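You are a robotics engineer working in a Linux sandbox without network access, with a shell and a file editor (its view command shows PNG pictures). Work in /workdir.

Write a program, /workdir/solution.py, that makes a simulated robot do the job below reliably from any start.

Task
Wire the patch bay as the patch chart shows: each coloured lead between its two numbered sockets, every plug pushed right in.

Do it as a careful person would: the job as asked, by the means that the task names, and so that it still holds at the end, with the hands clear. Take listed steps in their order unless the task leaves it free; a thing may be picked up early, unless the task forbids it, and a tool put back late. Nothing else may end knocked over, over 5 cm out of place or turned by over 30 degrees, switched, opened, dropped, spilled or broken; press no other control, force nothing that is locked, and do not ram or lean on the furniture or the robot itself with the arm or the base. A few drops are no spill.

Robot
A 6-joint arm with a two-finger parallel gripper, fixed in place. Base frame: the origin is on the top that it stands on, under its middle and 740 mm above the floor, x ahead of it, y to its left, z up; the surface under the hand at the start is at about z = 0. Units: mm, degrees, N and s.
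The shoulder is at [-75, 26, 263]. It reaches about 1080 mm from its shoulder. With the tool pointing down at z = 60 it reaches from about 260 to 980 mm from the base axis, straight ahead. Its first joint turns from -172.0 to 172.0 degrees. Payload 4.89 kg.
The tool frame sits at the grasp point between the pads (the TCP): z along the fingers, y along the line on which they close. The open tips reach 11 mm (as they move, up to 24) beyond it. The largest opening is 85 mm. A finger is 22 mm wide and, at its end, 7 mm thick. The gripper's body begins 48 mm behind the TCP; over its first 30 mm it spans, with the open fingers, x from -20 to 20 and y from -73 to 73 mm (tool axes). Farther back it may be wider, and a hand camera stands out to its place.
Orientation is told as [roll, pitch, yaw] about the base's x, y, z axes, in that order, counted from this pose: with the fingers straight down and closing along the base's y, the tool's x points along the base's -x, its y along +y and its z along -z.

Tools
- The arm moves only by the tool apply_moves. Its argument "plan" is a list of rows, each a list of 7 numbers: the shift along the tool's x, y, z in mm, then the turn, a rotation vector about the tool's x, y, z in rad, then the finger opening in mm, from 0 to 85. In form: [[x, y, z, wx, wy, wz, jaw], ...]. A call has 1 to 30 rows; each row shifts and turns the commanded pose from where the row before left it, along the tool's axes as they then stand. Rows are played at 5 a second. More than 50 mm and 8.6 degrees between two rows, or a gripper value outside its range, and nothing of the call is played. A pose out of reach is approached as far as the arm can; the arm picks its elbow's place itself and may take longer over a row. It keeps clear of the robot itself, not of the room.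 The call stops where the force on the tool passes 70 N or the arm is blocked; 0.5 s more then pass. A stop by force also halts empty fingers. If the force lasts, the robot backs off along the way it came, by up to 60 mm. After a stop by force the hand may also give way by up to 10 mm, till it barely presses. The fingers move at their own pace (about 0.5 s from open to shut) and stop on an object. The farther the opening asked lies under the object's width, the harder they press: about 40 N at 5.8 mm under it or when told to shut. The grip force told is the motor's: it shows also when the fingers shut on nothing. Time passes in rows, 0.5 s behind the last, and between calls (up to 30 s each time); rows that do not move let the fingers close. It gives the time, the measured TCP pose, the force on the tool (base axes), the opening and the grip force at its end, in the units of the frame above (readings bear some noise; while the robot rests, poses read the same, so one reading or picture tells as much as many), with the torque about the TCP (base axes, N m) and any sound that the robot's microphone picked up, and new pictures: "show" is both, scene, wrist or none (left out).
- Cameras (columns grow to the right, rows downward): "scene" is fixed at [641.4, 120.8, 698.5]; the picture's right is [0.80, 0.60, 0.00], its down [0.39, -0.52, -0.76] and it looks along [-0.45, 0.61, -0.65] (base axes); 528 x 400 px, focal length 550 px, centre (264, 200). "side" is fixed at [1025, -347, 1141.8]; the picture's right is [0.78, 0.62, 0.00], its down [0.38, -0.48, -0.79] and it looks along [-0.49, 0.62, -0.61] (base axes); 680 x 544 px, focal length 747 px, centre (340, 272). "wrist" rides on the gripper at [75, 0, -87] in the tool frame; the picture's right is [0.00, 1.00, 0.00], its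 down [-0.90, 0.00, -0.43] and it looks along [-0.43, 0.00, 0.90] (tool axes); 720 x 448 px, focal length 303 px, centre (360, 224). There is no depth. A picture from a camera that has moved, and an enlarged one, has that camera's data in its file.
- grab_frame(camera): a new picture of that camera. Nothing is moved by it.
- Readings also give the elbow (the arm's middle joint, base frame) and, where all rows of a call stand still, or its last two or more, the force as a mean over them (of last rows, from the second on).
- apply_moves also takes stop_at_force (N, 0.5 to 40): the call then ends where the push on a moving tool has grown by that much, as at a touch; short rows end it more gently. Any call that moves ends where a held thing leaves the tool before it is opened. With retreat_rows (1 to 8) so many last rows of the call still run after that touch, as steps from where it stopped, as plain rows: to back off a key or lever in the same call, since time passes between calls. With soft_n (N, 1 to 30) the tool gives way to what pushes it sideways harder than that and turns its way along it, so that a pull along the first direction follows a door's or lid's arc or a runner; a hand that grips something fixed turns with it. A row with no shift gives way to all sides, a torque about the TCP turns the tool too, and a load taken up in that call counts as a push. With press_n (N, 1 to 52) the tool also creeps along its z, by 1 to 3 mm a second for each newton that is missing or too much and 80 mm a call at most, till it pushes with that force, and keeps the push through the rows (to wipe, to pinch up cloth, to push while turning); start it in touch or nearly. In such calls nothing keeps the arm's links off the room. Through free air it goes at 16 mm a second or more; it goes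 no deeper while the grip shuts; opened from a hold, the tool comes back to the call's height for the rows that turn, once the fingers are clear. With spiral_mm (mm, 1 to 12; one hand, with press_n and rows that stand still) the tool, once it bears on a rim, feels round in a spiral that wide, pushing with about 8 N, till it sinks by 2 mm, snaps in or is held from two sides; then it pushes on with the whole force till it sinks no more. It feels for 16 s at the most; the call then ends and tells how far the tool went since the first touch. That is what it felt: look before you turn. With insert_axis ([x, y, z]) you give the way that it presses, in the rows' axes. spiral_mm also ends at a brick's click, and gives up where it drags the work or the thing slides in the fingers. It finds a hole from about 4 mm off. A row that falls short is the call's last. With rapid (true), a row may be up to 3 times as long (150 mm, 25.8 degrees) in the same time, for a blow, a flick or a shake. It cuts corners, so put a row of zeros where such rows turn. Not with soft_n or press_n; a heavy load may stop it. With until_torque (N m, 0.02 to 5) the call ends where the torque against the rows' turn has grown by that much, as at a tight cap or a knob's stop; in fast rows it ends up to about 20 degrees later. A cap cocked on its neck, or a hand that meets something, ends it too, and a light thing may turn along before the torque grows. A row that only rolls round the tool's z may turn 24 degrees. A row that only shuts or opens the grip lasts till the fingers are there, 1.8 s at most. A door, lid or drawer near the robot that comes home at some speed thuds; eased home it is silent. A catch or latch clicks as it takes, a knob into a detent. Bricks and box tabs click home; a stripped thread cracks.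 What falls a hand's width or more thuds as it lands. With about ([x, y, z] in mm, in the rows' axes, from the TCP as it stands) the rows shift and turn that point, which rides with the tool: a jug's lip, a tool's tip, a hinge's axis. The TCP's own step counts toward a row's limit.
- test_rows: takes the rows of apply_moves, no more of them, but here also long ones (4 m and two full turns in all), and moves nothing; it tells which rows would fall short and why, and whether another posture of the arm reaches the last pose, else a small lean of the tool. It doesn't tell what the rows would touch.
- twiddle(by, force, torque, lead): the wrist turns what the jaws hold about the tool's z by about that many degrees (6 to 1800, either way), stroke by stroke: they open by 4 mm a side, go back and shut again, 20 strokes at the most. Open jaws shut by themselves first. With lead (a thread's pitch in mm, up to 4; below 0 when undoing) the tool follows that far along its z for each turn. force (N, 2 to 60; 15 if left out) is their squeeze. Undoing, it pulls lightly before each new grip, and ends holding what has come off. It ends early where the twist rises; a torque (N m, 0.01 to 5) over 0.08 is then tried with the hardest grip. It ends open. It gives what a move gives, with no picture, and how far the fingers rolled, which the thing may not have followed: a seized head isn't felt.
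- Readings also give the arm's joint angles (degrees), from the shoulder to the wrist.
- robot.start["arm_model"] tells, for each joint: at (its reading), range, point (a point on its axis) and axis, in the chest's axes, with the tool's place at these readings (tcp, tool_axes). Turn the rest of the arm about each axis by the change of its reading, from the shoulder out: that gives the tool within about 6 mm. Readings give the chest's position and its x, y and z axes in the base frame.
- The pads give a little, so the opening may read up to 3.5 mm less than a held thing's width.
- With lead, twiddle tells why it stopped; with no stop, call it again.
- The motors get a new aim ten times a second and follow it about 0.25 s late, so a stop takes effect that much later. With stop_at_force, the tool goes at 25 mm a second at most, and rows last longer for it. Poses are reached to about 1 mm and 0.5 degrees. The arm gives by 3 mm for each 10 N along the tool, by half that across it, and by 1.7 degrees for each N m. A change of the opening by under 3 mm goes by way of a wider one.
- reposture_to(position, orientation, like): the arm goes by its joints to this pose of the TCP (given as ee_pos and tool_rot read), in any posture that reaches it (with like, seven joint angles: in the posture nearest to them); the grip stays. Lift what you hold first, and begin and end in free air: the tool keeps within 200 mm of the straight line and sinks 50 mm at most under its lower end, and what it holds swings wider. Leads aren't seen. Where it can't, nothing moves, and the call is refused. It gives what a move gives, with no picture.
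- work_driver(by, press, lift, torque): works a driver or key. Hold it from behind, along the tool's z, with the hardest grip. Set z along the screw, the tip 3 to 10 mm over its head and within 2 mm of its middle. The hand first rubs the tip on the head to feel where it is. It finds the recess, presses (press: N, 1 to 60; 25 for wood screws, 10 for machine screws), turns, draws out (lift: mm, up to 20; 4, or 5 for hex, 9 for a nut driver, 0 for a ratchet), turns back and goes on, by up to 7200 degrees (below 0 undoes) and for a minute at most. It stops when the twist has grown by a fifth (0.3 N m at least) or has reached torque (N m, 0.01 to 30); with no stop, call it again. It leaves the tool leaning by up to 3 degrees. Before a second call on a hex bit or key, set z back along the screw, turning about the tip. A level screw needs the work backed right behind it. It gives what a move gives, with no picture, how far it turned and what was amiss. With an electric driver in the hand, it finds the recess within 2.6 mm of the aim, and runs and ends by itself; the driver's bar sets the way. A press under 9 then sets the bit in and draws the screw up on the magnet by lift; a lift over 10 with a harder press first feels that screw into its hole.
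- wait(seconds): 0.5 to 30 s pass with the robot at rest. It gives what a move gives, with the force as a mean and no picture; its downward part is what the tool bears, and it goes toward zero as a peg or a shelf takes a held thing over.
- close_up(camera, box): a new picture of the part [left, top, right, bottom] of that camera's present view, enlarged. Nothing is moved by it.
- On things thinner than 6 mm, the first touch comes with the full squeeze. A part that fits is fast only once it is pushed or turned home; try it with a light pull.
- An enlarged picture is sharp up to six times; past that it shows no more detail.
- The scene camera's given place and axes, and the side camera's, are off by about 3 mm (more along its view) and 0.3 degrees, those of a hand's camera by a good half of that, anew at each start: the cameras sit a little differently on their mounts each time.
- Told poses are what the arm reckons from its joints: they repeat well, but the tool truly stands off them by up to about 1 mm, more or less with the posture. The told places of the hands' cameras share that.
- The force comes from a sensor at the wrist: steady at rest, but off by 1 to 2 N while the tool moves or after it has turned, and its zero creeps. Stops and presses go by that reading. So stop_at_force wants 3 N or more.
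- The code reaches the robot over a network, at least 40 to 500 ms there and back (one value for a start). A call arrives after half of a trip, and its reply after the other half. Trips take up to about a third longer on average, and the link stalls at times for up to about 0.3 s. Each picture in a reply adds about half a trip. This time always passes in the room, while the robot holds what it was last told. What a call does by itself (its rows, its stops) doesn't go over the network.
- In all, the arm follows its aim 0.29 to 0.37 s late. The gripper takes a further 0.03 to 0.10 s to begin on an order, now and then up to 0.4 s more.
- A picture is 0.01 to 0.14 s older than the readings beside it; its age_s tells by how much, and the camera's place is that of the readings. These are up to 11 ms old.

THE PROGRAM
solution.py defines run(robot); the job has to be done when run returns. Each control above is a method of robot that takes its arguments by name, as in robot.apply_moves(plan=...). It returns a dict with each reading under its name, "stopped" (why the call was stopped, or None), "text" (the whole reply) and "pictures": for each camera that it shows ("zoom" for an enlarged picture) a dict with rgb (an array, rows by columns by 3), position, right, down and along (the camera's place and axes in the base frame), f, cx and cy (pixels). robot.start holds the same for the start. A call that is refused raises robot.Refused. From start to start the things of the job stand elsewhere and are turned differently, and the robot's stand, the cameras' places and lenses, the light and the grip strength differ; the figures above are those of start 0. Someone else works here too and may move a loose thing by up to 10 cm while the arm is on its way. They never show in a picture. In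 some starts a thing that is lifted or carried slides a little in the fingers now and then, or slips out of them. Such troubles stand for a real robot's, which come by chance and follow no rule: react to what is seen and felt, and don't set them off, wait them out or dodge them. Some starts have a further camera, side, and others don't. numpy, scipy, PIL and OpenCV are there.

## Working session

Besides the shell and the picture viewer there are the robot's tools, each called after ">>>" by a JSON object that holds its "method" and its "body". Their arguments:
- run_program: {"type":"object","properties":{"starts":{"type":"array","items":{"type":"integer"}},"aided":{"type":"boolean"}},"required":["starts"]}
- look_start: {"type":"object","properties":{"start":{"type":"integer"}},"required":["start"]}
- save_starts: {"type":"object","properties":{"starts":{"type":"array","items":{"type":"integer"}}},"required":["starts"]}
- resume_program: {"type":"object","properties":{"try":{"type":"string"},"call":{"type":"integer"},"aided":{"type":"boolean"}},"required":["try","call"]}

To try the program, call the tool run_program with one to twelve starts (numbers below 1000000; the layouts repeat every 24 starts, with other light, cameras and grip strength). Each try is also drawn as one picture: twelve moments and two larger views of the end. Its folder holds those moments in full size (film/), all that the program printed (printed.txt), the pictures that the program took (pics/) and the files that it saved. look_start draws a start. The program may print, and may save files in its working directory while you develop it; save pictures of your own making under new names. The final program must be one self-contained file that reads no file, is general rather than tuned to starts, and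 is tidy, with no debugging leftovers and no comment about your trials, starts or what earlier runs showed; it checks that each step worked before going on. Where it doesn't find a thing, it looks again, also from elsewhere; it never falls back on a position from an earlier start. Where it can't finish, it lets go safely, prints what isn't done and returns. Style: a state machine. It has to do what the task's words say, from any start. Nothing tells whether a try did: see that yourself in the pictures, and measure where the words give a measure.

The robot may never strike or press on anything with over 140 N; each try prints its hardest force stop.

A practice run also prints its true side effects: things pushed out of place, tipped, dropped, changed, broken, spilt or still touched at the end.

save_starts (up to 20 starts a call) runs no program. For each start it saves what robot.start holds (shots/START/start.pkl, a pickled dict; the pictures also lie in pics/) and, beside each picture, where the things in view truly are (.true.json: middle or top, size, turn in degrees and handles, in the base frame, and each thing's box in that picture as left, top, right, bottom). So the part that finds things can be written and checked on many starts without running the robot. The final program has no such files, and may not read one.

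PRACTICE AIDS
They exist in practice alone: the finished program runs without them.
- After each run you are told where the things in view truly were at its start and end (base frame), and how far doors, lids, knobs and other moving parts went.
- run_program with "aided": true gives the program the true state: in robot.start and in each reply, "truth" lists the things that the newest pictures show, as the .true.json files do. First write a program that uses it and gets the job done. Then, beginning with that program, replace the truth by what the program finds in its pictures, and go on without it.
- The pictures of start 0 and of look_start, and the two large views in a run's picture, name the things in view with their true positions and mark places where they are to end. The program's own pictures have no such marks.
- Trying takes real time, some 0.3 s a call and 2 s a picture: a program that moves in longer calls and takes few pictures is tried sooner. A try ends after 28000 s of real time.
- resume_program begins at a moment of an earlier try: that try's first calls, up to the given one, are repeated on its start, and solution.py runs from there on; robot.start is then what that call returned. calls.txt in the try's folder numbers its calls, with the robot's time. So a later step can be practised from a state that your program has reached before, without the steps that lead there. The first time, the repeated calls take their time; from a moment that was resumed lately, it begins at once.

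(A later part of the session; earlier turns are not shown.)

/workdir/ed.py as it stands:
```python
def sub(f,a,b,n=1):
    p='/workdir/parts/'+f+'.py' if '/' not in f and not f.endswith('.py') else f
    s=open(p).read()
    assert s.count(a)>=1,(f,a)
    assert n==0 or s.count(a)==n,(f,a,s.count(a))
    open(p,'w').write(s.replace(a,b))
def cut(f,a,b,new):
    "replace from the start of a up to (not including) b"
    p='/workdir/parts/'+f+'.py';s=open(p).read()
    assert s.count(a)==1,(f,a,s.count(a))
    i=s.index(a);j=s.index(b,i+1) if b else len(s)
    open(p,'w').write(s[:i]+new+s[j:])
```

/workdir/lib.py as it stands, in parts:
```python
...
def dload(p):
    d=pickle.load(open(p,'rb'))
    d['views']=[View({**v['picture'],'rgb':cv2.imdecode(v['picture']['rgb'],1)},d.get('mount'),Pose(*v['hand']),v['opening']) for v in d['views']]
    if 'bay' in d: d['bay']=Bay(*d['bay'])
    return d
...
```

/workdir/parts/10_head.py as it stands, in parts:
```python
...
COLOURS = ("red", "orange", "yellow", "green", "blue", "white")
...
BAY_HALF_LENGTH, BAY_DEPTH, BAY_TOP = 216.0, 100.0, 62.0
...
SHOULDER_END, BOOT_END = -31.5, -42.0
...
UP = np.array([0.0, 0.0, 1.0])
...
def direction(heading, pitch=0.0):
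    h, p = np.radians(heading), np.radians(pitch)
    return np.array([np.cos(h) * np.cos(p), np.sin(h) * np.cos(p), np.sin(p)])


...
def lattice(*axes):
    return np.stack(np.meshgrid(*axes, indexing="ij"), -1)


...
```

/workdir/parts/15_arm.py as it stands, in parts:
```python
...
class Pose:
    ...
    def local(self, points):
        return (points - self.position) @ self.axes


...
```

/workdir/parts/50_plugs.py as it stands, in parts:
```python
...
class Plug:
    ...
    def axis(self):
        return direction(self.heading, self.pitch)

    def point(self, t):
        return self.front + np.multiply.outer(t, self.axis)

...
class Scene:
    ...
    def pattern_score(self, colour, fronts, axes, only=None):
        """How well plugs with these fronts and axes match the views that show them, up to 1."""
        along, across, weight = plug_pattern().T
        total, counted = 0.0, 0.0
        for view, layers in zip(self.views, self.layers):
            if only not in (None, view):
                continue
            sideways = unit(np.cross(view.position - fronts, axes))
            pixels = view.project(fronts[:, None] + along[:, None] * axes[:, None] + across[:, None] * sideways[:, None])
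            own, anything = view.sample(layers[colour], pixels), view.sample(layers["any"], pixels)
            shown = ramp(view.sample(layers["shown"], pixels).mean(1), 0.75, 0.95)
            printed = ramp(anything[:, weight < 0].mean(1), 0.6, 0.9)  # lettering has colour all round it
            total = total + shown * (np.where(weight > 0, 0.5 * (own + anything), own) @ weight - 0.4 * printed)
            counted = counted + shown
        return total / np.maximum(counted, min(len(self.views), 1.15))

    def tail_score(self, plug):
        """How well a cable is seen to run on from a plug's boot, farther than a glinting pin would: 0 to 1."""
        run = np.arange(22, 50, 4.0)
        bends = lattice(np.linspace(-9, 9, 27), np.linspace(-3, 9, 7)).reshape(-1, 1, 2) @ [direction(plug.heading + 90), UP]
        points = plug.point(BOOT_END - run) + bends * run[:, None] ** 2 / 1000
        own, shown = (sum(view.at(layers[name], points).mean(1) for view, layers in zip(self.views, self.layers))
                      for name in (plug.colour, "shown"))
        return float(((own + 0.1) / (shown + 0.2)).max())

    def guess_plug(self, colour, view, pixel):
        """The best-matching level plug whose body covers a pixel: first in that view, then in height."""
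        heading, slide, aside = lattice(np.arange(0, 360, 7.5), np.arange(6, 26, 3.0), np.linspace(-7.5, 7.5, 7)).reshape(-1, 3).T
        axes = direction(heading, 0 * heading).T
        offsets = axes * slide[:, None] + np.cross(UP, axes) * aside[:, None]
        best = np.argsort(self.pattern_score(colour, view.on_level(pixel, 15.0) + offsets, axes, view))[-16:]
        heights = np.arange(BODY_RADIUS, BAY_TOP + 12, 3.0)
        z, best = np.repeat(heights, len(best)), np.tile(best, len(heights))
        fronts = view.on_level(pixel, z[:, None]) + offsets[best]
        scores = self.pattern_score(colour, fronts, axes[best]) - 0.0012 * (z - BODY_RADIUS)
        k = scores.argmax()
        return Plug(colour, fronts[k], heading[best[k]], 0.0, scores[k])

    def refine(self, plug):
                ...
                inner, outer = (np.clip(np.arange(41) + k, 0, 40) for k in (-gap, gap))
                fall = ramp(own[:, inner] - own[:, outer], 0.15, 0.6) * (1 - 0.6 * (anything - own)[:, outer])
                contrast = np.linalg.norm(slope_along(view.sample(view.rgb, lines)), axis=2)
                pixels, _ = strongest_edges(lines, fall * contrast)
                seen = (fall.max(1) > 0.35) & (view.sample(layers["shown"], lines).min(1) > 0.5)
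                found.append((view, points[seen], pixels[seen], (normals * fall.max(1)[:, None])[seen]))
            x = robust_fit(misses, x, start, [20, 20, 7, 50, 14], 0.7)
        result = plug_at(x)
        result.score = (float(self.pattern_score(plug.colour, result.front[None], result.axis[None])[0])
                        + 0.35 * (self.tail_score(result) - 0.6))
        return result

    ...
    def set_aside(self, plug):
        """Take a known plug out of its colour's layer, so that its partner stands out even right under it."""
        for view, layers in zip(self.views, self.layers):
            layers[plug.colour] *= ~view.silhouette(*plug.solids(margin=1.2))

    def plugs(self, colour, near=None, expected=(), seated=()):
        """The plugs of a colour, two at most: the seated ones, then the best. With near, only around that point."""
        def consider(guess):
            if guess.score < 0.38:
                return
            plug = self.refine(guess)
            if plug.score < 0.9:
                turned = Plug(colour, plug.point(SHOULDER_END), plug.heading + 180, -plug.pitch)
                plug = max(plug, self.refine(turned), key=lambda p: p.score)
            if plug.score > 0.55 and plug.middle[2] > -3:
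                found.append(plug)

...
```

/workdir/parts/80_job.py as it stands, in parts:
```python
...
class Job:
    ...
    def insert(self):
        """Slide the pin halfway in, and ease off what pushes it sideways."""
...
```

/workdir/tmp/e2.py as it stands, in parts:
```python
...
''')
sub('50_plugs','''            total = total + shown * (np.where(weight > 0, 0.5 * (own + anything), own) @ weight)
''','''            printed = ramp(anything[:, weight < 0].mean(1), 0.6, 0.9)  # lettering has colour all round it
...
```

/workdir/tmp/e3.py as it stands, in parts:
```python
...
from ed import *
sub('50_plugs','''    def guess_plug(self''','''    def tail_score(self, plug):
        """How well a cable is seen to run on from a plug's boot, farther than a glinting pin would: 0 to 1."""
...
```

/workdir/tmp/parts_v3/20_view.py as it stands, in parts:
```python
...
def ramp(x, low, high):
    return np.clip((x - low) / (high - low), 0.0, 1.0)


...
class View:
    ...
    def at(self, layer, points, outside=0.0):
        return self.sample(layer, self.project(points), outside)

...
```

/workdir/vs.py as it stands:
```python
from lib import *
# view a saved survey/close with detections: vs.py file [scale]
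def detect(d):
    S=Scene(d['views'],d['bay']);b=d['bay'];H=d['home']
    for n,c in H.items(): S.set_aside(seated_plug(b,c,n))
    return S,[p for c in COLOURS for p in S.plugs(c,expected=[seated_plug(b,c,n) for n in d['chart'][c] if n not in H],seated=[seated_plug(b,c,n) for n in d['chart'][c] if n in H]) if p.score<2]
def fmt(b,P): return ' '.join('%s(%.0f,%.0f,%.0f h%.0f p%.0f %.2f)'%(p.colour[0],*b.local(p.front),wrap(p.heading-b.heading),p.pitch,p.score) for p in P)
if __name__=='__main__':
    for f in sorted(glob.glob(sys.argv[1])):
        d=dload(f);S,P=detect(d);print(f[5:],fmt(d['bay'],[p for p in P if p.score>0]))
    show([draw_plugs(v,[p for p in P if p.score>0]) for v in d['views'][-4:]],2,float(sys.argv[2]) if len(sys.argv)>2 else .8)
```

```bash
cd /workdir && python3 - <<'EOF'
from ed import *
sub('50_plugs','if plug.score > 0.55 and','if plug.score > 0.5 and')
EOF
cat > reg.py <<'EOF'
from vs import *
from multiprocessing import Pool
cv2.setNumThreads(1)
def one(f):
    d=dload(f);S,P=detect(d);b=d['bay'];P=[p for p in P if p.score>0]
    odd=[p for p in P if p.score<.75 or p.front[2]>14 or abs(p.pitch)>12]
    # what would be found if the true ones were hidden
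    for p in P: S.set_aside(p)
    F=[p for c in COLOURS for p in S.plugs(c)]
    if odd or F or len(P)!=12-len(d['home']): return f[5:-11]+' '+fmt(b,odd)+' MISSING'*(len(P)<12-len(d['home']))+(' FALSE '+fmt(b,F) if F else '')
for r in Pool(2).imap(one,sorted(sum((glob.glob(a) for a in sys.argv[1:]),[]))):
    if r: print(r)
EOF
time python3 reg.py 'runs/016_*/d0[0-4]*_survey.pkl' | cut -c1-200
```

```text
016_start10/d004  FALSE o(181,243,6 h-149 p3 0.61) o(135,170,8 h32 p8 0.52) y(67,99,9 h-7 p7 0.57) y(25,99,9 h-9 p8 0.56) b(-422,195,10 h-177 p6 0.73) b(-418,110,27 h13 p1 0.71) w(225,-169,8 h168 p2 0
016_start10/d006  FALSE o(129,192,10 h31 p7 0.60) o(187,260,7 h-130 p7 0.54) y(67,99,9 h-7 p8 0.56) y(26,99,8 h-10 p6 0.55) b(-424,107,21 h11 p4 0.73) b(-426,198,7 h177 p3 0.68)
016_start10/d010  FALSE o(185,258,9 h-130 p6 0.53) y(26,99,8 h-10 p6 0.56) y(68,99,10 h-7 p7 0.54) b(-426,106,17 h11 p2 0.74) b(-452,101,13 h-18 p7 0.69) w(226,-169,7 h172 p-5 0.58) w(187,42,9 h-1 p-1
016_start10/d014  FALSE o(186,259,6 h-130 p2 0.55) o(117,198,8 h47 p7 0.50) y(26,99,9 h-10 p7 0.57) y(68,98,9 h-8 p6 0.55) b(-426,195,5 h177 p-1 0.73) b(-424,107,19 h11 p2 0.72)
016_start10/d018  FALSE o(189,262,9 h-130 p8 0.53) y(67,99,9 h-7 p7 0.58) y(26,99,9 h-11 p6 0.56) b(-427,195,4 h172 p-9 0.72) b(-429,106,12 h21 p-12 0.69) w(224,-162,16 h169 p-1 0.56) w(118,47,32 h8 p
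016_start10/d022  FALSE o(186,259,7 h-131 p4 0.55) y(67,99,10 h-7 p7 0.57) y(71,208,5 h-169 p3 0.51) b(-419,110,25 h15 p-3 0.72) b(-448,102,16 h-19 p6 0.68)
016_start10/d026  FALSE o(187,260,11 h-130 p9 0.52) b(-433,104,6 h13 p-2 0.72) b(-451,103,14 h-11 p2 0.72) w(225,-171,8 h168 p2 0.56)
016_start10/d030  FALSE o(129,191,11 h32 p13 0.60) o(190,263,7 h-130 p6 0.53) y(-34,48,32 h-14 p10 0.51) b(-432,104,7 h13 p-2 0.72) b(-441,202,18 h-174 p-14 0.71) w(220,-148,29 h167 p-0 0.55) w(190,13
016_start10/d034  FALSE o(206,128,12 h-58 p-3 0.60) o(160,163,15 h121 p1 0.56) y(-489,159,7 h-9 p-2 0.53) b(-434,103,4 h10 p-0 0.75) b(-431,201,30 h-164 p0 0.72) w(225,-171,8 h168 p1 0.58)
016_start10/d038  FALSE r(-101,144,11 h149 p-10 0.53) o(117,163,10 h102 p-2 0.56) o(160,163,16 h121 p2 0.56) y(-121,47,29 h-6 p8 0.54) y(-68,173,21 h160 p6 0.52) b(-425,106,17 h9 p5 0.73) b(-424,198,8
016_start10/d040  FALSE o(226,86,12 h-34 p-1 0.55) o(113,134,15 h129 p-17 0.54) y(-34,47,32 h-14 p10 0.51) b(-424,109,19 h19 p-7 0.70) b(-426,196,4 h176 p-4 0.70) w(226,-171,5 h174 p-9 0.54)
016_start10/d042  FALSE r(-100,141,12 h150 p-10 0.55) o(196,57,30 h-30 p4 0.56) o(167,117,25 h151 p-3 0.56) y(-121,47,29 h-5 p7 0.53) b(-421,110,24 h15 p-1 0.71) b(-455,107,11 h-7 p-1 0.70) w(222,-172
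016_start10/d044  FALSE r(-100,142,12 h150 p-10 0.53) o(122,155,42 h138 p20 0.51) o(231,128,11 h172 p3 0.51) y(-486,160,9 h-16 p3 0.57) b(-433,103,8 h9 p4 0.74) b(-421,196,13 h171 p-6 0.71) w(222,-151
016_start10/d046  FALSE r(-102,146,11 h150 p-9 0.56) o(248,65,9 h-22 p-0 0.53) o(213,168,12 h165 p1 0.50) y(-121,46,29 h-6 p7 0.54) b(-432,104,8 h13 p-1 0.75) b(-452,101,12 h-19 p8 0.69) w(225,-171,8 
016_start10/d048  FALSE r(-100,144,12 h152 p-9 0.52) o(203,187,10 h173 p-1 0.58) o(113,153,12 h136 p-11 0.54) y(-121,46,29 h-6 p7 0.54) b(-435,102,5 h14 p-2 0.74) b(-451,101,12 h-15 p3 0.67) w(222,-14
016_start11/d004  FALSE o(159,138,10 h-22 p9 0.53) y(111,109,9 h-9 p7 0.53) b(-400,128,6 h18 p4 0.75) b(-425,130,11 h-5 p17 0.60)
016_start11/d008  FALSE o(159,140,10 h-22 p9 0.52) o(199,148,10 h-18 p7 0.52) y(-58,192,11 h-134 p-4 0.53) b(-389,133,25 h19 p2 0.74) b(-408,227,7 h-163 p0 0.62)
016_start11/d012 g(-268,99,5 h-20 p-6 0.69) FALSE o(199,149,9 h-18 p6 0.54) o(159,140,10 h-22 p12 0.51) b(-400,128,7 h21 p5 0.68) b(-425,131,9 h-1 p9 0.66)
016_start11/d016 w(-27,154,12 h14 p-1 0.52) FALSE o(24,205,9 h104 p6 0.55) o(15,44,18 h-7 p-4 0.53) b(-401,128,4 h19 p1 0.75) b(-408,228,7 h-164 p-1 0.61)
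016_start11/d020 w(13,142,11 h16 p6 0.75) FALSE o(5,148,17 h172 p-4 0.53) o(73,43,18 h-4 p-8 0.53) b(-399,129,8 h18 p3 0.70) b(-425,130,10 h-6 p17 0.64)
016_start11/d024  FALSE o(14,41,20 h0 p0 0.52) b(-397,129,9 h18 p2 0.76) b(-427,127,7 h3 p2 0.64)
016_start11/d028  FALSE y(-34,57,29 h-13 p10 0.52) b(-401,127,5 h17 p6 0.73) b(-425,130,10 h-5 p17 0.61) w(118,46,30 h7 p9 0.50)
016_start11/d032  FALSE b(-399,129,8 h17 p5 0.75) b(-427,127,7 h4 p0 0.63)
016_start11/d036  FALSE y(-44,43,18 h-0 p-4 0.54) y(-46,143,13 h178 p-10 0.51) b(-400,128,7 h19 p1 0.74) b(-426,130,8 h-4 p14 0.63)
016_start11/d040  FALSE o(14,44,18 h-2 p-3 0.52) o(73,43,18 h-1 p-5 0.50) y(-58,186,-0 h176 p-8 0.52) y(-34,45,31 h-11 p9 0.52) b(-397,128,8 h16 p3 0.74) b(-426,130,8 h-2 p11 0.65)
016_start11/d044  FALSE b(-401,128,4 h18 p4 0.74) b(-426,131,8 h-3 p13 0.63)
016_start11/d048  FALSE b(-401,128,6 h18 p4 0.74) b(-426,132,9 h3 p5 0.62)
016_start12/d004  FALSE o(115,201,6 h149 p9 0.73) o(134,154,3 h-14 p-1 0.64) y(122,193,8 h-18 p4 0.66) b(-383,113,15 h13 p5 0.81) b(-370,204,19 h-175 p12 0.75)
016_start12/d008 g(-227,138,8 h9 p2 0.64) FALSE o(114,207,4 h150 p-0 0.69) o(135,153,4 h-13 p-1 0.66) y(123,193,8 h-18 p4 0.67) b(-382,115,14 h12 p5 0.77) b(-375,206,5 h179 p-5 0.75)
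016_start12/d012  FALSE o(114,208,3 h151 p-2 0.68) o(137,148,5 h-13 p-0 0.64) y(122,197,9 h-16 p6 0.67) b(-381,116,15 h14 p-0 0.85) b(-369,207,19 h-178 p11 0.73)
016_start12/d016 g(-186,132,7 h7 p2 0.70) FALSE o(209,120,10 h-26 p9 0.56) o(170,106,8 h-30 p1 0.51) y(-191,139,23 h124 p2 0.62) y(-67,203,8 h-85 p8 0.57) b(-382,116,15 h17 p-3 0.83) b(-367,207,22 h-1
016_start12/d020  FALSE o(137,188,5 h166 p-0 0.52) o(180,206,6 h169 p1 0.51) y(-97,174,18 h-150 p7 0.51) b(-384,115,14 h16 p4 0.86) b(-366,206,22 h-173 p15 0.74)
016_start12/d024  FALSE o(-19,138,16 h147 p-5 0.63) o(119,169,6 h-69 p-0 0.55) y(-99,174,21 h-152 p10 0.52) b(-377,207,5 h170 p-9 0.72) b(-381,117,16 h18 p0 0.70)
016_start12/d028  FALSE o(21,149,13 h-170 p-7 0.53) b(-375,208,9 h172 p-5 0.72) b(-385,116,12 h22 p-3 0.71)
016_start12/d032  FALSE b(-375,206,8 h178 p0 0.76) b(-407,209,7 h169 p-4 0.69)
016_start12/d036  FALSE b(-373,207,12 h174 p-3 0.74) b(-409,208,4 h165 p-8 0.68)
016_start12/d040 g(-186,132,6 h8 p0 0.72) FALSE o(71,43,18 h1 p-4 0.54) b(-381,116,17 h15 p6 0.84) b(-367,206,21 h-175 p14 0.75)
016_start12/d044  FALSE r(-105,150,7 h150 p-11 0.52) b(-382,115,15 h6 p13 0.88) b(-370,206,18 h-178 p12 0.74)
016_start12/d048  FALSE r(-103,147,8 h150 p-11 0.55) o(71,41,18 h-0 p-5 0.53) b(-382,115,15 h10 p8 0.85) b(-408,210,7 h167 p-3 0.71)
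016_start13/d004  FALSE o(168,132,11 h-3 p8 0.53) o(127,137,11 h-6 p8 0.52) y(77,147,10 h15 p7 0.55) y(38,162,9 h12 p5 0.53) b(-458,49,7 h10 p8 0.74) b(-452,143,5 h176 p-2 0.71) w(-488,81,21 h-104 p3 
016_start13/d006  FALSE y(72,157,9 h2 p6 0.53) b(-457,49,7 h11 p5 0.73) b(-481,143,6 h-167 p4 0.67) w(-498,77,9 h-107 p1 0.66)
016_start13/d010  FALSE o(-25,155,14 h145 p-6 0.65) o(91,186,6 h-83 p-9 0.56) y(-296,-167,18 h-107 p17 0.62) b(-457,49,6 h12 p-1 0.76) b(-452,144,4 h175 p-4 0.69) w(-498,73,9 h-90 p2 0.65)
016_start13/d014  FALSE o(62,61,28 h11 p8 0.53) y(72,166,8 h2 p6 0.51) b(-454,51,9 h10 p2 0.74) b(-450,145,8 h175 p-1 0.67) w(-494,75,13 h-94 p-2 0.76)
016_start13/d018  FALSE o(52,172,10 h156 p-7 0.53) o(14,41,20 h-1 p-0 0.52) y(72,164,8 h1 p6 0.54) b(-453,142,3 h176 p-3 0.73) b(-432,65,39 h11 p2 0.68) w(-497,75,11 h-100 p10 0.62) w(-469,53,16 h17 p
016_start13/d022  FALSE o(55,174,22 h161 p10 0.56) o(14,43,19 h-1 p-1 0.51) y(73,165,8 h1 p6 0.51) y(43,287,17 h-155 p17 0.51) b(-459,49,7 h10 p9 0.73) b(-439,146,23 h171 p-5 0.69) w(-500,75,5 h-101 p
016_start13/d026  FALSE o(55,174,23 h162 p10 0.58) o(62,47,30 h12 p10 0.52) y(56,162,4 h19 p0 0.53) b(-457,50,6 h9 p1 0.76) b(-442,145,18 h178 p0 0.75) w(-501,73,6 h-88 p1 0.59)
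016_start13/d030  FALSE o(52,172,12 h156 p-6 0.52) y(73,165,8 h1 p5 0.52) y(-11,168,8 h30 p5 0.50) b(-455,50,10 h10 p8 0.72) b(-453,143,3 h172 p-10 0.72) w(-500,73,5 h-90 p-6 0.58)
016_start13/d034  FALSE o(62,47,29 h12 p9 0.50) b(-455,50,7 h7 p1 0.76) b(-478,50,12 h-13 p4 0.69) w(-488,78,20 h-94 p2 0.76)
016_start13/d038  FALSE o(72,42,18 h-0 p-5 0.54) o(15,44,19 h-1 p1 0.52) y(-34,45,31 h-14 p10 0.50) b(-459,49,4 h16 p-4 0.74) b(-434,149,30 h173 p-2 0.69) w(-500,75,5 h-99 p-11 0.65) w(-447,75,6 h-90 
016_start13/d042  FALSE y(-57,146,25 h168 p9 0.50) b(-451,142,5 h177 p-2 0.76) b(-458,49,5 h13 p-1 0.75) w(-478,85,31 h-99 p-2 0.70) w(-439,78,7 h-99 p2 0.51)
016_start13/d046  FALSE o(14,42,19 h-2 p-2 0.52) b(-456,50,7 h11 p-4 0.75) b(-453,143,4 h173 p-6 0.73) w(-501,72,5 h-89 p-2 0.60)
016_start14/d004 g(-250,73,8 h-15 p2 0.75) g(-210,82,7 h-15 p2 0.73) FALSE o(133,141,9 h-38 p7 0.55) o(159,150,6 h-19 p4 0.51) y(44,162,7 h-38 p-2 0.57) y(48,135,-6 h-27 p-15 0.55) b(-393,38,13 h7 p3 
016_start14/d006 g(-210,82,7 h-14 p1 0.73) FALSE o(134,138,10 h-37 p7 0.55) o(159,149,8 h-18 p4 0.52) y(88,147,10 h-25 p6 0.57) y(58,141,11 h-33 p6 0.55) b(-390,39,14 h-2 p2 0.84) b(-391,130,18 h175 p
016_start14/d010  MISSING FALSE o(122,131,7 h-21 p3 0.53) o(159,151,7 h-18 p4 0.53) y(63,245,6 h176 p2 0.53) b(-391,39,13 h2 p0 0.83) b(-393,129,16 h174 p8 0.72) w(-413,72,41 h-96 p4 0.70)
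016_start14/d014 g(-251,73,6 h-11 p-4 0.75) g(-210,82,7 h-15 p1 0.69) FALSE o(134,138,10 h-37 p9 0.55) o(159,151,7 h-18 p5 0.52) y(88,147,10 h-25 p7 0.57) y(58,140,10 h-33 p6 0.56) b(-390,39,13 h0 p-1
016_start14/d018 g(-210,82,7 h-15 p1 0.70) FALSE o(159,151,7 h-19 p5 0.55) o(134,138,10 h-38 p8 0.53) y(-30,192,5 h-84 p9 0.51) b(-391,38,14 h5 p5 0.82) b(-391,129,19 h176 p12 0.73) w(-434,55,13 h-88 
016_start14/d022 g(-209,83,8 h-15 p2 0.70) FALSE o(120,230,3 h146 p-2 0.55) o(135,137,11 h-38 p9 0.53) y(-36,86,24 h-19 p12 0.51) b(-391,39,14 h4 p5 0.81) b(-390,130,20 h176 p12 0.74) w(-409,74,46 h-9
016_start14/d026 g(-210,82,6 h-14 p-1 0.69) FALSE o(135,137,10 h-38 p7 0.54) o(159,151,7 h-19 p3 0.53) y(-34,47,31 h-12 p9 0.53) y(-119,46,29 h-5 p8 0.50) b(-391,39,14 h7 p2 0.81) b(-390,131,20 h177 p
016_start14/d030 g(-251,73,7 h-14 p-0 0.75) g(-210,82,6 h-16 p1 0.68) FALSE r(-101,136,10 h152 p-12 0.51) o(171,156,10 h-34 p6 0.58) o(122,228,2 h146 p-4 0.57) y(-37,86,22 h-18 p11 0.51) b(-391,38,14 
016_start14/d034 g(-209,83,7 h-16 p1 0.69) FALSE o(-24,153,13 h145 p-7 0.62) o(15,44,20 h-7 p-4 0.56) b(-391,39,15 h4 p5 0.81) b(-392,129,17 h174 p8 0.73) w(-411,73,44 h-101 p3 0.78) w(-394,38,10 h-13
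016_start14/d038 g(-250,73,8 h-15 p3 0.74) g(-210,82,7 h-16 p1 0.70) w(1,93,6 h29 p-2 0.70) FALSE o(5,90,22 h10 p8 0.54) b(-390,40,15 h9 p-2 0.85) b(-393,133,17 h172 p8 0.70) w(-424,67,27 h-105 p3 0.7
016_start14/d042 g(-210,82,7 h-16 p1 0.71) w(180,19,7 h18 p-14 0.58) FALSE r(-101,136,11 h152 p-12 0.52) b(-391,39,14 h11 p-6 0.88) b(-389,129,22 h177 p15 0.70) w(-420,67,31 h-104 p7 0.72) w(-382,51,8
016_start14/d046 g(-209,83,7 h-16 p-0 0.69) FALSE y(-120,46,29 h-6 p8 0.54) y(-36,81,24 h-18 p11 0.51) b(-389,38,14 h7 p5 0.81) b(-390,128,14 h172 p2 0.75) w(-414,70,36 h-101 p2 0.78)
016_start14/d048 g(-250,74,8 h-14 p1 0.74) g(-210,83,7 h-15 p-1 0.68) w(187,30,3 h1 p-39 0.51) FALSE y(-120,47,29 h-6 p8 0.55) b(-387,39,15 h0 p0 0.85) b(-389,129,15 h173 p4 0.73) w(-417,71,33 h-105 p
016_start15/d004 g(-286,-63,6 h-17 p-1 0.73) FALSE o(138,218,9 h-14 p7 0.53) y(58,175,8 h-18 p6 0.57) y(20,185,6 h-28 p-2 0.54) b(-429,116,3 h170 p-1 0.75) b(-420,28,16 h4 p8 0.75) w(-459,51,19 h-102 
016_start15/d008 g(-325,-76,6 h-24 p4 0.74) g(-287,-63,4 h-14 p-9 0.63) FALSE o(138,218,9 h-15 p7 0.52) y(33,142,6 h-52 p-7 0.63) y(1,176,11 h-56 p6 0.50) b(-426,117,6 h174 p1 0.76) b(-423,26,14 h11 p
016_start15/d011 g(-286,-63,6 h-16 p-3 0.73) FALSE o(123,208,6 h4 p3 0.50) y(34,140,7 h-53 p-5 0.67) b(-419,30,16 h10 p-3 0.74) b(-430,117,3 h166 p-3 0.72) w(-448,58,32 h-101 p-6 0.69) w(-415,38,7 h-7
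016_start15/d015  FALSE o(97,213,9 h-18 p7 0.53) o(138,217,9 h-14 p7 0.52) y(33,141,7 h-53 p-7 0.60) b(-429,116,2 h171 p0 0.76) b(-421,28,16 h5 p6 0.75) w(-432,68,52 h-97 p-11 0.59)
016_start15/d019 g(-285,-63,6 h-18 p-2 0.74) FALSE y(35,140,8 h-53 p-7 0.64) b(-426,116,4 h174 p0 0.77) b(-420,29,15 h7 p4 0.73) w(-442,61,41 h-96 p10 0.61)
016_start15/d023 g(-326,-76,5 h-22 p3 0.75) g(-287,-63,4 h-16 p-5 0.70) FALSE o(97,213,9 h-18 p7 0.52) y(33,142,7 h-53 p-9 0.56) b(-428,116,4 h173 p3 0.78) b(-422,28,14 h7 p2 0.73) w(-457,55,21 h-104 
016_start15/d027 g(-287,-64,4 h-16 p-5 0.67) FALSE o(138,219,9 h-14 p9 0.54) o(97,214,8 h-18 p7 0.52) y(-198,155,28 h136 p5 0.68) y(-132,103,26 h-60 p8 0.56) b(-430,118,2 h169 p-1 0.75) b(-402,44,45 h
016_start15/d031 g(-287,-63,3 h-13 p-9 0.61) FALSE o(138,218,10 h-14 p9 0.52) y(-56,159,21 h-153 p-1 0.60) b(-419,30,16 h4 p6 0.77) b(-428,117,4 h173 p2 0.76) w(-464,50,13 h-101 p1 0.70) w(-414,40,8 h
016_start15/d035 g(-326,-76,6 h-23 p4 0.73) g(-288,-63,3 h-11 p-9 0.65) FALSE o(138,216,11 h-12 p9 0.53) o(97,213,9 h-17 p9 0.51) y(-57,159,21 h-154 p2 0.56) b(-427,117,2 h173 p-2 0.75) b(-422,44,43 h
016_start15/d039 g(-327,-75,6 h-22 p3 0.74) g(-287,-63,5 h-13 p-7 0.67) FALSE b(-429,117,1 h170 p-4 0.75) b(-421,30,15 h8 p1 0.74) w(-440,64,42 h-101 p-2 0.77)
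016_start15/d043  FALSE o(102,185,4 h-78 p8 0.57) b(-421,119,13 h173 p0 0.76) b(-421,30,15 h9 p-1 0.74) w(-435,66,49 h-100 p3 0.75) w(-414,39,7 h-72 p2 0.53)
016_start15/d047 g(-327,-76,6 h-21 p3 0.72) g(-287,-63,5 h-16 p-3 0.71) FALSE o(72,44,19 h-2 p0 0.53) b(-427,119,4 h174 p-1 0.73) b(-421,29,15 h9 p4 0.72) w(175,47,29 h9 p9 0.53)
016_start16/d004  FALSE o(94,275,6 h178 p3 0.60) o(71,177,10 h-23 p7 0.53) y(19,181,8 h-21 p5 0.57) b(-489,-1,6 h1 p-0 0.76) b(-499,90,4 h170 p3 0.75)
016_start16/d006  FALSE o(71,177,9 h-23 p7 0.54) o(98,181,7 h-3 p5 0.50) y(-21,171,8 h-25 p5 0.57) b(-489,-1,5 h0 p0 0.76) b(-512,92,15 h-156 p15 0.71)
016_start16/d012  FALSE y(-21,171,7 h-25 p4 0.57) b(-489,-1,5 h3 p-1 0.76) b(-509,-4,10 h-21 p2 0.73) w(189,42,18 h-3 p-5 0.51)
016_start16/d016  FALSE b(-490,-2,5 h2 p2 0.75) b(-493,100,37 h-169 p6 0.73) w(-508,-3,8 h5 p1 0.53)
016_start16/d020  FALSE o(70,178,8 h-22 p6 0.56) y(-34,196,5 h-87 p-1 0.52) b(-490,-1,7 h2 p4 0.75) b(-498,97,29 h-159 p11 0.73)
016_start16/d024  FALSE o(71,177,9 h-22 p6 0.56) b(-515,92,11 h-165 p3 0.75) b(-485,95,18 h172 p2 0.74) w(176,47,28 h7 p7 0.53) w(119,46,29 h7 p8 0.51)
016_start16/d028 g(-334,85,9 h61 p1 0.65) FALSE o(56,173,7 h-6 p5 0.51) b(-490,-1,7 h5 p1 0.75) b(-498,97,29 h-158 p11 0.75) w(118,49,30 h10 p11 0.51)
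016_start16/d032 g(-335,85,9 h61 p1 0.66) FALSE o(71,176,10 h-23 p8 0.53) y(-65,170,18 h161 p7 0.51) b(-501,96,27 h-159 p14 0.73) b(-511,-4,9 h-19 p2 0.73)
016_start16/d036 g(-334,85,9 h60 p1 0.65) FALSE o(15,43,19 h-7 p-1 0.54) b(-489,-0,5 h5 p-4 0.76) b(-506,-6,12 h-33 p10 0.72) w(175,46,28 h9 p7 0.53)
016_start16/d040 g(-334,85,10 h61 p2 0.63) FALSE b(-489,-0,7 h3 p0 0.76) b(-499,97,29 h-162 p11 0.74) w(176,63,27 h8 p10 0.52) w(119,47,29 h8 p8 0.52)
016_start16/d042 g(-335,85,9 h61 p2 0.68) FALSE o(15,43,18 h-5 p-2 0.50) b(-490,-1,7 h2 p4 0.75) b(-512,-5,9 h-19 p2 0.74) w(119,48,29 h8 p10 0.51) w(174,47,29 h10 p9 0.50)
016_start16/d046 g(-334,86,9 h60 p2 0.65) FALSE b(-469,14,29 h-2 p5 0.74) b(-501,92,2 h160 p-1 0.72) w(176,47,28 h9 p7 0.55) w(119,47,29 h8 p9 0.50)
016_start17/d004  FALSE o(169,178,22 h19 p18 0.59) o(199,265,8 h-161 p5 0.56) y(45,166,8 h-21 p5 0.54) b(-395,43,15 h9 p-2 0.91) b(-399,133,7 h171 p-5 0.76)
016_start17/d008 g(-223,127,9 h-38 p1 0.62) FALSE o(168,176,22 h20 p19 0.58) o(128,186,6 h16 p3 0.51) y(46,166,9 h-21 p6 0.52) y(86,173,10 h-17 p5 0.51) b(-395,42,16 h5 p6 0.89) b(-386,136,32 h173 p4 
016_start17/d012  FALSE o(166,170,6 h21 p3 0.52) o(183,177,10 h2 p3 0.52) y(86,174,9 h-18 p6 0.57) y(46,165,10 h-21 p7 0.54) b(-395,42,16 h4 p7 0.90) b(-399,134,10 h170 p-2 0.76)
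016_start17/d016  FALSE o(167,176,23 h21 p19 0.57) o(200,263,6 h-160 p1 0.53) b(-400,134,8 h170 p-4 0.77) b(-395,45,15 h10 p-6 0.77) w(-537,43,-1 h71 p-23 0.66)
016_start17/d020 g(-223,127,7 h-37 p-4 0.71) w(-56,122,6 h7 p-3 0.73) FALSE o(168,178,22 h20 p19 0.58) o(200,265,7 h-161 p3 0.56) y(-43,45,19 h-5 p-5 0.55) y(-63,132,19 h161 p-9 0.54) b(-395,43,16 h8 
016_start17/d023 w(-55,122,6 h6 p-4 0.73) FALSE o(124,185,6 h5 p3 0.54) o(219,220,11 h-25 p7 0.51) y(-63,132,19 h161 p-10 0.56) y(-44,43,19 h-3 p-5 0.54) b(-395,42,16 h5 p5 0.90) b(-398,134,9 h173 p-3
016_start17/d027 w(-14,118,7 h9 p-2 0.72) w(-56,122,6 h7 p-1 0.71) FALSE o(-20,135,17 h146 p-4 0.56) y(-43,45,20 h-5 p-4 0.56) y(-63,132,18 h160 p-11 0.55) b(-395,42,17 h5 p6 0.89) b(-397,133,11 h172 
016_start17/d031 w(-60,122,17 h8 p10 0.77) FALSE y(-60,172,11 h175 p-8 0.56) y(-68,145,17 h157 p-4 0.54) b(-395,42,16 h6 p3 0.90) b(-399,133,8 h170 p-4 0.77)
016_start17/d035  FALSE y(-113,171,10 h-171 p-4 0.51) y(-43,42,19 h-2 p-3 0.51) b(-395,43,16 h8 p1 0.91) b(-396,134,13 h165 p-12 0.77) w(-530,46,6 h74 p-15 0.54)
016_start17/d039  FALSE b(-394,42,17 h4 p7 0.88) b(-400,132,6 h172 p1 0.78) w(130,43,19 h-4 p-2 0.51)
016_start17/d043  FALSE o(23,45,32 h-11 p12 0.52) y(-102,171,21 h-158 p9 0.54) y(-35,47,31 h-13 p10 0.53) b(-395,43,15 h8 p-2 0.90) b(-397,134,11 h174 p0 0.77) w(130,43,19 h-4 p-3 0.51)
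016_start17/d047  FALSE o(13,44,20 h-1 p1 0.56) b(-395,42,16 h6 p4 0.90) b(-397,134,12 h174 p2 0.78) w(-538,42,-2 h69 p-17 0.55)
016_start6/d004  FALSE y(120,114,8 h10 p7 0.52) b(-380,182,17 h179 p-1 0.69) b(-422,179,6 h163 p-6 0.68)
016_start6/d008  FALSE y(82,117,19 h3 p11 0.52) b(-386,90,16 h10 p-5 0.73) b(-377,184,24 h169 p-9 0.69)
016_start6/d012 y(128,68,8 h0 p2 0.61) FALSE b(-386,90,16 h10 p-5 0.76) b(-383,182,11 h-179 p0 0.70)
016_start6/d016 y(128,68,7 h-0 p0 0.59) FALSE o(305,13,5 h26 p0 0.51) y(136,162,5 h-8 p2 0.51) b(-385,90,17 h7 p-1 0.76) b(-386,179,7 h-180 p-1 0.73)
016_start6/d020 y(128,68,7 h-0 p-0 0.58) FALSE y(136,160,6 h-7 p2 0.53) b(-422,179,5 h160 p-9 0.69) b(-387,181,6 h179 p1 0.68)
016_start6/d024 y(128,69,8 h-0 p1 0.60) FALSE b(-374,185,25 h179 p3 0.68) b(-422,179,6 h153 p-15 0.64)
016_start6/d028 y(128,68,7 h1 p1 0.60) FALSE b(-385,180,8 h-180 p1 0.73) b(-413,86,9 h-17 p2 0.66)
016_start6/d032 y(128,68,7 h1 p2 0.60) FALSE y(136,158,3 h-7 p-1 0.54) b(-385,92,17 h9 p-4 0.74) b(-379,183,17 h176 p-2 0.69)
016_start6/d036 y(128,68,6 h0 p-3 0.60) FALSE y(136,162,5 h-8 p2 0.51) b(-373,186,29 h179 p6 0.68) b(-422,179,4 h158 p-13 0.68)
016_start6/d040  FALSE y(-159,138,19 h147 p-1 0.53) y(-117,48,31 h-17 p10 0.51) b(-380,183,16 h174 p-6 0.71) b(-420,181,7 h159 p-12 0.67)
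016_start6/d044  FALSE y(-44,43,17 h-2 p-8 0.55) b(-377,184,21 h175 p-2 0.73) b(-418,182,10 h169 p2 0.69)
016_start6/d048  FALSE o(-27,151,9 h142 p-11 0.50) y(-44,44,17 h-2 p-7 0.59) y(-119,45,30 h-5 p6 0.52) b(-385,92,16 h9 p-4 0.75) b(-419,182,8 h166 p-1 0.72)
016_start7/d004  FALSE o(181,164,10 h-23 p7 0.57) o(153,268,8 h174 p4 0.54) y(102,265,5 h172 p-7 0.62) y(117,173,9 h-8 p1 0.58) b(-415,91,7 h12 p-7 0.74) b(-410,184,8 h178 p1 0.71) w(317,-132,11 h-88 
016_start7/d008  FALSE o(106,225,2 h150 p0 0.54) o(154,266,8 h173 p6 0.54) y(117,190,7 h-9 p-0 0.63) b(-414,91,9 h10 p-2 0.75) b(-410,185,8 h179 p-0 0.72)
016_start7/d012  FALSE o(106,260,6 h168 p-3 0.56) o(153,266,8 h173 p4 0.53) y(116,192,7 h-7 p-4 0.58) y(77,148,7 h-9 p-2 0.53) b(-409,184,8 h-180 p2 0.73) b(-416,91,6 h12 p-6 0.73) w(302,-98,45 h-85 p
016_start7/d016  FALSE o(87,221,10 h-5 p5 0.58) y(-11,185,8 h-83 p8 0.54) b(-405,96,21 h8 p-0 0.75) b(-409,184,8 h180 p2 0.73)
016_start7/d020  FALSE o(85,220,5 h-2 p-3 0.58) y(-59,137,17 h163 p-6 0.68) b(-415,90,8 h8 p1 0.75) b(-434,92,14 h-12 p-1 0.73)
016_start7/d024  FALSE o(83,226,5 h5 p-14 0.60) y(-108,170,12 h-166 p-2 0.54) b(-402,99,28 h10 p3 0.71) b(-411,185,5 h177 p-3 0.71)
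016_start7/d028  FALSE o(86,219,8 h-3 p2 0.56) b(-414,91,8 h10 p-6 0.75) b(-410,185,8 h180 p1 0.73) w(314,-126,18 h-89 p4 0.65)
016_start7/d032  FALSE o(86,221,7 h-3 p-0 0.58) b(-414,91,9 h8 p1 0.75) b(-410,184,8 h-180 p2 0.72)
016_start7/d036  FALSE o(84,227,5 h2 p-13 0.63) b(-403,97,24 h8 p-0 0.76) b(-412,185,4 h175 p-6 0.71)
016_start7/d040  FALSE o(32,145,19 h-135 p4 0.58) o(-50,83,34 h62 p21 0.54) y(-50,47,32 h6 p10 0.61) y(-34,70,26 h-15 p9 0.56) b(-401,98,27 h7 p1 0.74) b(-412,185,5 h177 p-3 0.72) w(303,-113,21 h160 p
016_start7/d043  FALSE b(-402,99,28 h14 p-3 0.73) b(-411,185,6 h175 p-5 0.72) w(313,-122,21 h-92 p6 0.62)
016_start7/d047  FALSE r(-100,135,12 h154 p-9 0.52) b(-414,91,8 h10 p-2 0.76) b(-411,184,6 h-180 p2 0.74) w(318,-135,8 h-91 p3 0.66)
016_start8/d004  FALSE y(-50,159,2 h1 p-0 0.53) b(-461,64,7 h7 p-0 0.74) b(-461,160,4 h174 p-4 0.70)
016_start8/d008  FALSE o(15,45,19 h-9 p-4 0.57) o(-48,162,5 h135 p-13 0.56) b(-458,161,8 h178 p0 0.72) b(-485,158,10 h-154 p15 0.71)
016_start8/d012  FALSE o(6,149,8 h173 p-12 0.64) o(72,43,19 h-2 p-4 0.53) y(14,115,9 h-16 p8 0.66) b(-451,70,20 h8 p-1 0.73) b(-460,160,6 h175 p-1 0.71) w(255,-101,36 h163 p7 0.52)
016_start8/d016  FALSE o(15,44,19 h-2 p-1 0.62) o(12,83,8 h0 p-8 0.54) y(17,106,9 h-20 p6 0.62) y(-27,106,8 h-17 p5 0.54) b(-450,70,21 h3 p4 0.73) b(-456,161,11 h176 p1 0.70)
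016_start8/d020  FALSE o(6,145,8 h173 p-15 0.64) o(15,44,20 h-3 p-1 0.61) y(19,104,9 h-22 p4 0.56) b(-450,71,22 h9 p-3 0.73) b(-442,163,31 h174 p3 0.66)
016_start8/d024  FALSE r(-199,110,5 h-0 p3 0.53) o(10,140,9 h175 p-11 0.51) b(-453,69,18 h7 p3 0.72) b(-458,161,9 h177 p2 0.69) w(175,48,30 h9 p8 0.51)
016_start8/d028  FALSE b(-454,69,17 h9 p-2 0.71) b(-458,160,8 h172 p-6 0.70) w(254,-97,40 h163 p9 0.55)
016_start8/d032  FALSE o(14,44,19 h-2 p-3 0.54) b(-454,68,16 h6 p-0 0.74) b(-458,158,8 h179 p3 0.73) w(255,-101,36 h164 p8 0.54)
016_start8/d036  FALSE o(14,44,19 h-2 p-3 0.53) y(-46,77,11 h-4 p2 0.53) y(-112,167,6 h-176 p-15 0.52) b(-452,69,19 h9 p-2 0.73) b(-447,161,23 h167 p-8 0.71) w(255,-100,36 h163 p6 0.52)
016_start8/d040  FALSE o(14,43,19 h-1 p-2 0.53) b(-458,160,8 h177 p0 0.72) b(-450,71,23 h9 p2 0.71) w(260,-115,21 h167 p4 0.52)
016_start8/d044  FALSE y(-100,151,6 h-157 p-14 0.59) y(-47,76,11 h-2 p1 0.51) b(-443,164,29 h169 p-3 0.68) b(-427,85,52 h18 p-15 0.68)
016_start8/d048  FALSE o(15,45,19 h-2 p-4 0.53) y(-100,153,6 h-157 p-15 0.57) b(-459,159,7 h177 p0 0.71) b(-454,69,16 h11 p-6 0.70) w(260,-117,19 h163 p11 0.53)
016_start9/d004  FALSE o(185,132,21 h13 p15 0.51) y(131,103,10 h-6 p9 0.54) y(90,102,9 h-11 p7 0.53) b(-388,74,16 h13 p3 0.91) b(-378,164,16 h170 p-15 0.74)
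016_start9/d008 g(-185,115,7 h-3 p-0 0.72) g(-226,113,7 h-4 p2 0.60) FALSE o(256,227,5 h-164 p1 0.50) y(131,103,10 h-7 p8 0.54) b(-389,73,15 h13 p3 0.89) b(-375,167,17 h-178 p1 0.72)
016_start9/d012  FALSE r(-170,136,13 h-167 p-10 0.59) o(186,137,20 h12 p12 0.52) o(203,176,6 h-3 p3 0.51) y(90,103,9 h-10 p6 0.55) y(131,103,11 h-6 p9 0.53) b(-389,74,15 h12 p5 0.91) b(-373,167,21 h-1
016_start9/d016 g(-185,115,6 h-4 p-0 0.58) FALSE r(-167,142,12 h-168 p-11 0.62) o(197,248,1 h177 p0 0.52) o(187,135,6 h13 p6 0.51) y(-192,135,31 h122 p8 0.59) b(-388,74,16 h11 p7 0.86) b(-374,167,19 h
016_start9/d020 g(-185,115,7 h-4 p-0 0.75) FALSE r(-167,145,11 h-169 p-10 0.59) b(-387,74,18 h11 p7 0.92) b(-372,164,25 h-170 p19 0.76)
016_start9/d024 g(-184,116,7 h-4 p0 0.74) FALSE r(-171,135,13 h-169 p-11 0.60) o(187,136,5 h11 p2 0.50) y(-43,44,19 h-6 p-1 0.52) b(-389,74,15 h14 p2 0.87) b(-372,168,22 h-178 p1 0.72)
016_start9/d028 g(-184,116,7 h-3 p-0 0.75) FALSE r(-167,145,11 h-167 p-10 0.57) o(187,135,6 h13 p5 0.58) y(-43,44,20 h-6 p-1 0.52) b(-389,74,15 h13 p4 0.79) b(-373,167,21 h177 p-8 0.74)
016_start9/d032 g(-184,116,7 h-3 p-0 0.74) FALSE r(-169,142,10 h-169 p-12 0.57) o(200,135,9 h-3 p7 0.57) o(220,135,4 h21 p1 0.52) y(-105,172,30 h-160 p11 0.55) y(-61,172,6 h174 p-6 0.51) b(-388,74,16 
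016_start9/d036  FALSE r(-168,141,10 h-168 p-15 0.56) o(185,129,8 h15 p7 0.59) o(231,124,11 h5 p6 0.50) y(-120,47,29 h-7 p6 0.54) y(-119,156,15 h-174 p-7 0.53) b(-388,74,16 h13 p4 0.91) b(-372,166,25 
016_start9/d040  FALSE r(-168,141,11 h-167 p-14 0.57) o(22,77,8 h-5 p6 0.52) y(-119,153,15 h-173 p-5 0.55) y(-120,47,29 h-7 p7 0.54) b(-388,74,16 h12 p5 0.89) b(-371,168,26 h178 p-3 0.72) w(-527,94,2 
016_start9/d044  FALSE r(-166,143,11 h-165 p-8 0.56) o(7,142,10 h172 p-12 0.53) o(78,43,33 h-8 p12 0.52) y(-120,47,28 h-6 p6 0.56) y(-119,156,14 h-174 p-6 0.53) b(-389,74,15 h12 p5 0.85) b(-374,167,19
016_start9/d048  FALSE o(24,38,34 h-11 p14 0.51) y(-120,151,16 h-175 p-5 0.55) y(-56,150,19 h173 p1 0.51) b(-388,74,17 h11 p8 0.91) b(-371,168,25 h180 p-3 0.75)
real	6m52.115s
user	13m25.287s
sys	0m2.727s
```

```bash
cd /workdir && cat > tmp/e4.py <<'EOF'
import sys; sys.path.insert(0,'/workdir')
from ed import *
sub('50_plugs','''            printed = ramp(anything[:, weight < 0].mean(1), 0.6, 0.9)  # lettering has colour all round it
''','')
sub('50_plugs',' @ weight - 0.4 * printed)',' @ weight)')
cut('50_plugs','    def tail_score(','    def guess_plug(self','''    def cover(self, name, points):
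        """A layer's mean over each row of points, in the views that show them; 0.5 where none does."""
        layer, shown = (sum(view.at(layers[key], points).mean(-1) for view, layers in zip(self.views, self.layers))
                        for key in (name, "shown"))
        return (layer + 0.05) / (shown + 0.1)

    def doubt(self, plug):
        """What speaks against a plug: a wide coloured area beside it, or no cable that runs on farther than a pin would."""
        left = direction(plug.heading + 90)
        patch = lattice(np.arange(-55, 0, 5.0), np.arange(9, 26, 4.0)).reshape(-1, 2)
        bulk = max(self.cover("any", plug.front + patch @ [plug.axis, side * left]) for side in (-1, 1))
        run = np.arange(22, 50, 4.0)
        bends = lattice(np.linspace(-9, 9, 27), np.linspace(-3, 9, 7)).reshape(-1, 1, 2) @ [left, UP]
        tails = plug.point(BOOT_END - run) + bends * run[:, None] ** 2 / 1000
        cable = (self.cover(plug.colour, tails) * (1 - np.minimum(*(self.cover(plug.colour, tails + aside * left) for aside in (-6, 6))))).max()
        return float(0.4 * ramp(bulk, 0.55, 0.8) + 0.3 * ramp(-cable, -0.25, -0.08))

''')
sub('50_plugs','''        result.score = (float(self.pattern_score(plug.colour, result.front[None], result.axis[None])[0])
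                        + 0.35 * (self.tail_score(result) - 0.6))
''','''        result.score = float(self.pattern_score(plug.colour, result.front[None], result.axis[None])[0]) - self.doubt(result)
''')
sub('50_plugs','if plug.score > 0.5 and','if plug.score > 0.44 and')
sub('50_plugs','if plug.score < 0.9:','if plug.score < 0.85:')
EOF
python3 tmp/e4.py
cat > reg.py <<'EOF'
from vs import *
from multiprocessing import Pool
cv2.setNumThreads(1)
def one(f):
    d=dload(f);S,P=detect(d);b=d['bay'];P=[p for p in P if p.score>0]
    D=[S.doubt(p) for p in P]
    old=[p for p in P]
    for p in P: S.set_aside(p)
    F=[p for c in COLOURS for p in S.plugs(c) if list(d['home'].values()).count(c)<2]
    return f[5:-11],[(p.score,q,fmt(b,[p])) for p,q in zip(P,D)],[(p.score,fmt(b,[p])) for p in F],len(P)<12-len(d['home'])
R=Pool(2).map(one,sorted(sum((glob.glob(a) for a in sys.argv[1:]),[])),1)
pickle.dump(R,open('tmp/reg.pkl','wb'))
bins=np.arange(.4,1.06,.05)
print(bins);print('true',np.histogram([t[0] for r in R for t in r[1]],bins)[0]);print('false',np.histogram([t[0] for r in R for t in r[2]],bins)[0])
print('missing',[r[0] for r in R if r[3]])
def top(L,n):
    seen=set()
    for k,f,t in sorted(L):
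        key=(f.split('/')[0],t[0])
        if key not in seen and len(seen)<n: seen.add(key);print('  ',f,t,'%.2f'%k)
print('low true');top([(t[0],r[0],t[2]) for r in R for t in r[1]],8)
print('doubted true');top([(-t[1],r[0],t[2]) for r in R for t in r[1]],5)
print('high false');top([(-t[0],r[0],t[1]) for r in R for t in r[2]],8)
EOF
time python3 reg.py 'runs/016_*/d0[0-4]*_survey.pkl' | cut -c1-300
```

```text
[0.4  0.45 0.5  0.55 0.6  0.65 0.7  0.75 0.8  0.85 0.9  0.95 1.   1.05]
true [  0   1   2   9   9  11  43 125 148  83  53 531   5]
false [32 80 39 23 13  4  3  0  0  0  0  0  0]
missing []
low true
   016_start14/d048 w(187,30,3 h1 p-39 0.47) 0.47
   016_start14/d010 g(-210,82,6 h-14 p1 0.55) 0.55
   016_start6/d036 y(128,68,6 h0 p-3 0.57) 0.57
   016_start11/d016 w(-27,154,12 h14 p-1 0.58) 0.58
   016_start17/d027 w(-56,122,6 h7 p-1 0.60) 0.60
   016_start12/d008 g(-227,138,8 h9 p2 0.62) 0.62
   016_start9/d016 g(-185,115,6 h-4 p-0 0.64) 0.64
   016_start17/d008 g(-223,127,9 h-38 p1 0.65) 0.65
doubted true
   016_start6/d036 y(128,68,6 h0 p-3 0.57) -0.19
   016_start15/d008 b(260,116,6 h-36 p-2 0.91) -0.07
   016_start14/d010 g(-210,82,6 h-14 p1 0.55) -0.05
   016_start10/d004 b(226,54,6 h-22 p-3 0.96) -0.00
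   016_start10/d004 g(-252,75,6 h-1 p0 0.85) -0.00
high false
   016_start12/d020 b(-384,115,14 h16 p4 0.73) -0.73
   016_start12/d004 o(134,154,3 h-14 p-1 0.67) -0.67
   016_start10/d034 b(-434,103,4 h10 p-0 0.64) -0.64
   016_start15/d019 y(35,140,8 h-53 p-7 0.59) -0.59
   016_start12/d012 y(127,186,11 h-22 p6 0.56) -0.56
   016_start16/d006 o(98,181,7 h-3 p5 0.55) -0.55
   016_start7/d008 y(117,190,7 h-9 p-0 0.55) -0.55
   016_start7/d016 o(88,251,9 h-15 p-10 0.53) -0.53
real	7m20.314s
user	14m20.907s
sys	0m3.891s
```

```bash
cd /workdir && python3 - <<'EOF'
from ed import *
cut('50_plugs','''        cable = (self.cover(plug.colour, tails)''','''    def guess_plug(self''','''        beside = np.maximum(*(self.cover(plug.colour, tails + aside * left) for aside in (-6, 6)))
        cable = (self.cover(plug.colour, tails) - beside).max()
        remote = ramp(abs(self.bay.local(plug.middle)[0]), BAY_HALF_LENGTH + 120, BAY_HALF_LENGTH + 170)
        return float(0.4 * ramp(bulk, 0.5, 0.8) + 0.3 * ramp(-cable, -0.25, -0.08) + 0.15 * remote)

''')
sub('50_plugs','"""What speaks against a plug: a wide coloured area beside it, or no cable that runs on farther than a pin would."""','"""What speaks against a plug: wide colour beside it, no cable running on farther than a pin would, a remote place."""')
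EOF
time python3 reg.py 'runs/016_start1[0247]/d0[0-4]*_survey.pkl' | cut -c1-300; python3 vs.py 'runs/016_start14/d05[579]*_[sc]*.pkl' | sed 's/ [rgbyo]([^)]*)//g'
```

```text
[0.4  0.45 0.5  0.55 0.6  0.65 0.7  0.75 0.8  0.85 0.9  0.95 1.   1.05]
true [  0   1   1   3   5   4  13  45  60  50  21 153   4]
false [12 34  5  4  1  2  0  0  0  0  0  0  0]
missing []
low true
   016_start14/d048 w(187,30,3 h1 p-39 0.47) 0.47
   016_start14/d010 g(-210,82,6 h-14 p1 0.51) 0.51
   016_start17/d027 w(-56,122,6 h7 p-1 0.60) 0.60
   016_start12/d008 g(-227,138,8 h9 p2 0.62) 0.62
   016_start17/d008 g(-223,127,9 h-38 p1 0.65) 0.65
   016_start12/d024 w(-14,113,6 h15 p-2 0.74) 0.74
   016_start10/d006 w(-72,91,7 h-4 p-3 0.77) 0.77
   016_start17/d047 b(329,4,4 h-24 p-6 0.78) 0.78
doubted true
   016_start12/d024 b(361,45,6 h41 p-0 0.89) -0.11
   016_start14/d010 g(-210,82,6 h-14 p1 0.51) -0.09
   016_start10/d004 b(226,54,6 h-22 p-3 0.96) -0.00
   016_start10/d004 g(-252,75,6 h-1 p0 0.85) -0.00
   016_start10/d004 o(122,126,7 h25 p-1 0.97) -0.00
high false
   016_start12/d004 o(134,154,3 h-14 p-1 0.67) -0.67
   016_start12/d012 y(127,186,11 h-22 p6 0.56) -0.56
   016_start10/d004 o(181,243,6 h-149 p3 0.53) -0.53
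   016_start17/d027 o(-20,135,17 h146 p-4 0.51) -0.51
   016_start14/d034 o(-24,153,13 h145 p-7 0.50) -0.50
   016_start12/d004 b(-382,114,15 h15 p-0 0.49) -0.49
   016_start10/d010 w(226,-169,7 h172 p-5 0.49) -0.49
   016_start14/d014 y(21,188,6 h-13 p-2 0.46) -0.46
016_start14/d055_close.pkl w(177,31,1 h41 p-11 0.51)
016_start14/d057_close.pkl w(182,26,7 h30 p-1 0.49)
016_start14/d059_close.pkl w(183,27,7 h30 p-0 0.50)
real	2m58.999s
user	5m48.748s
sys	0m1.782s
```

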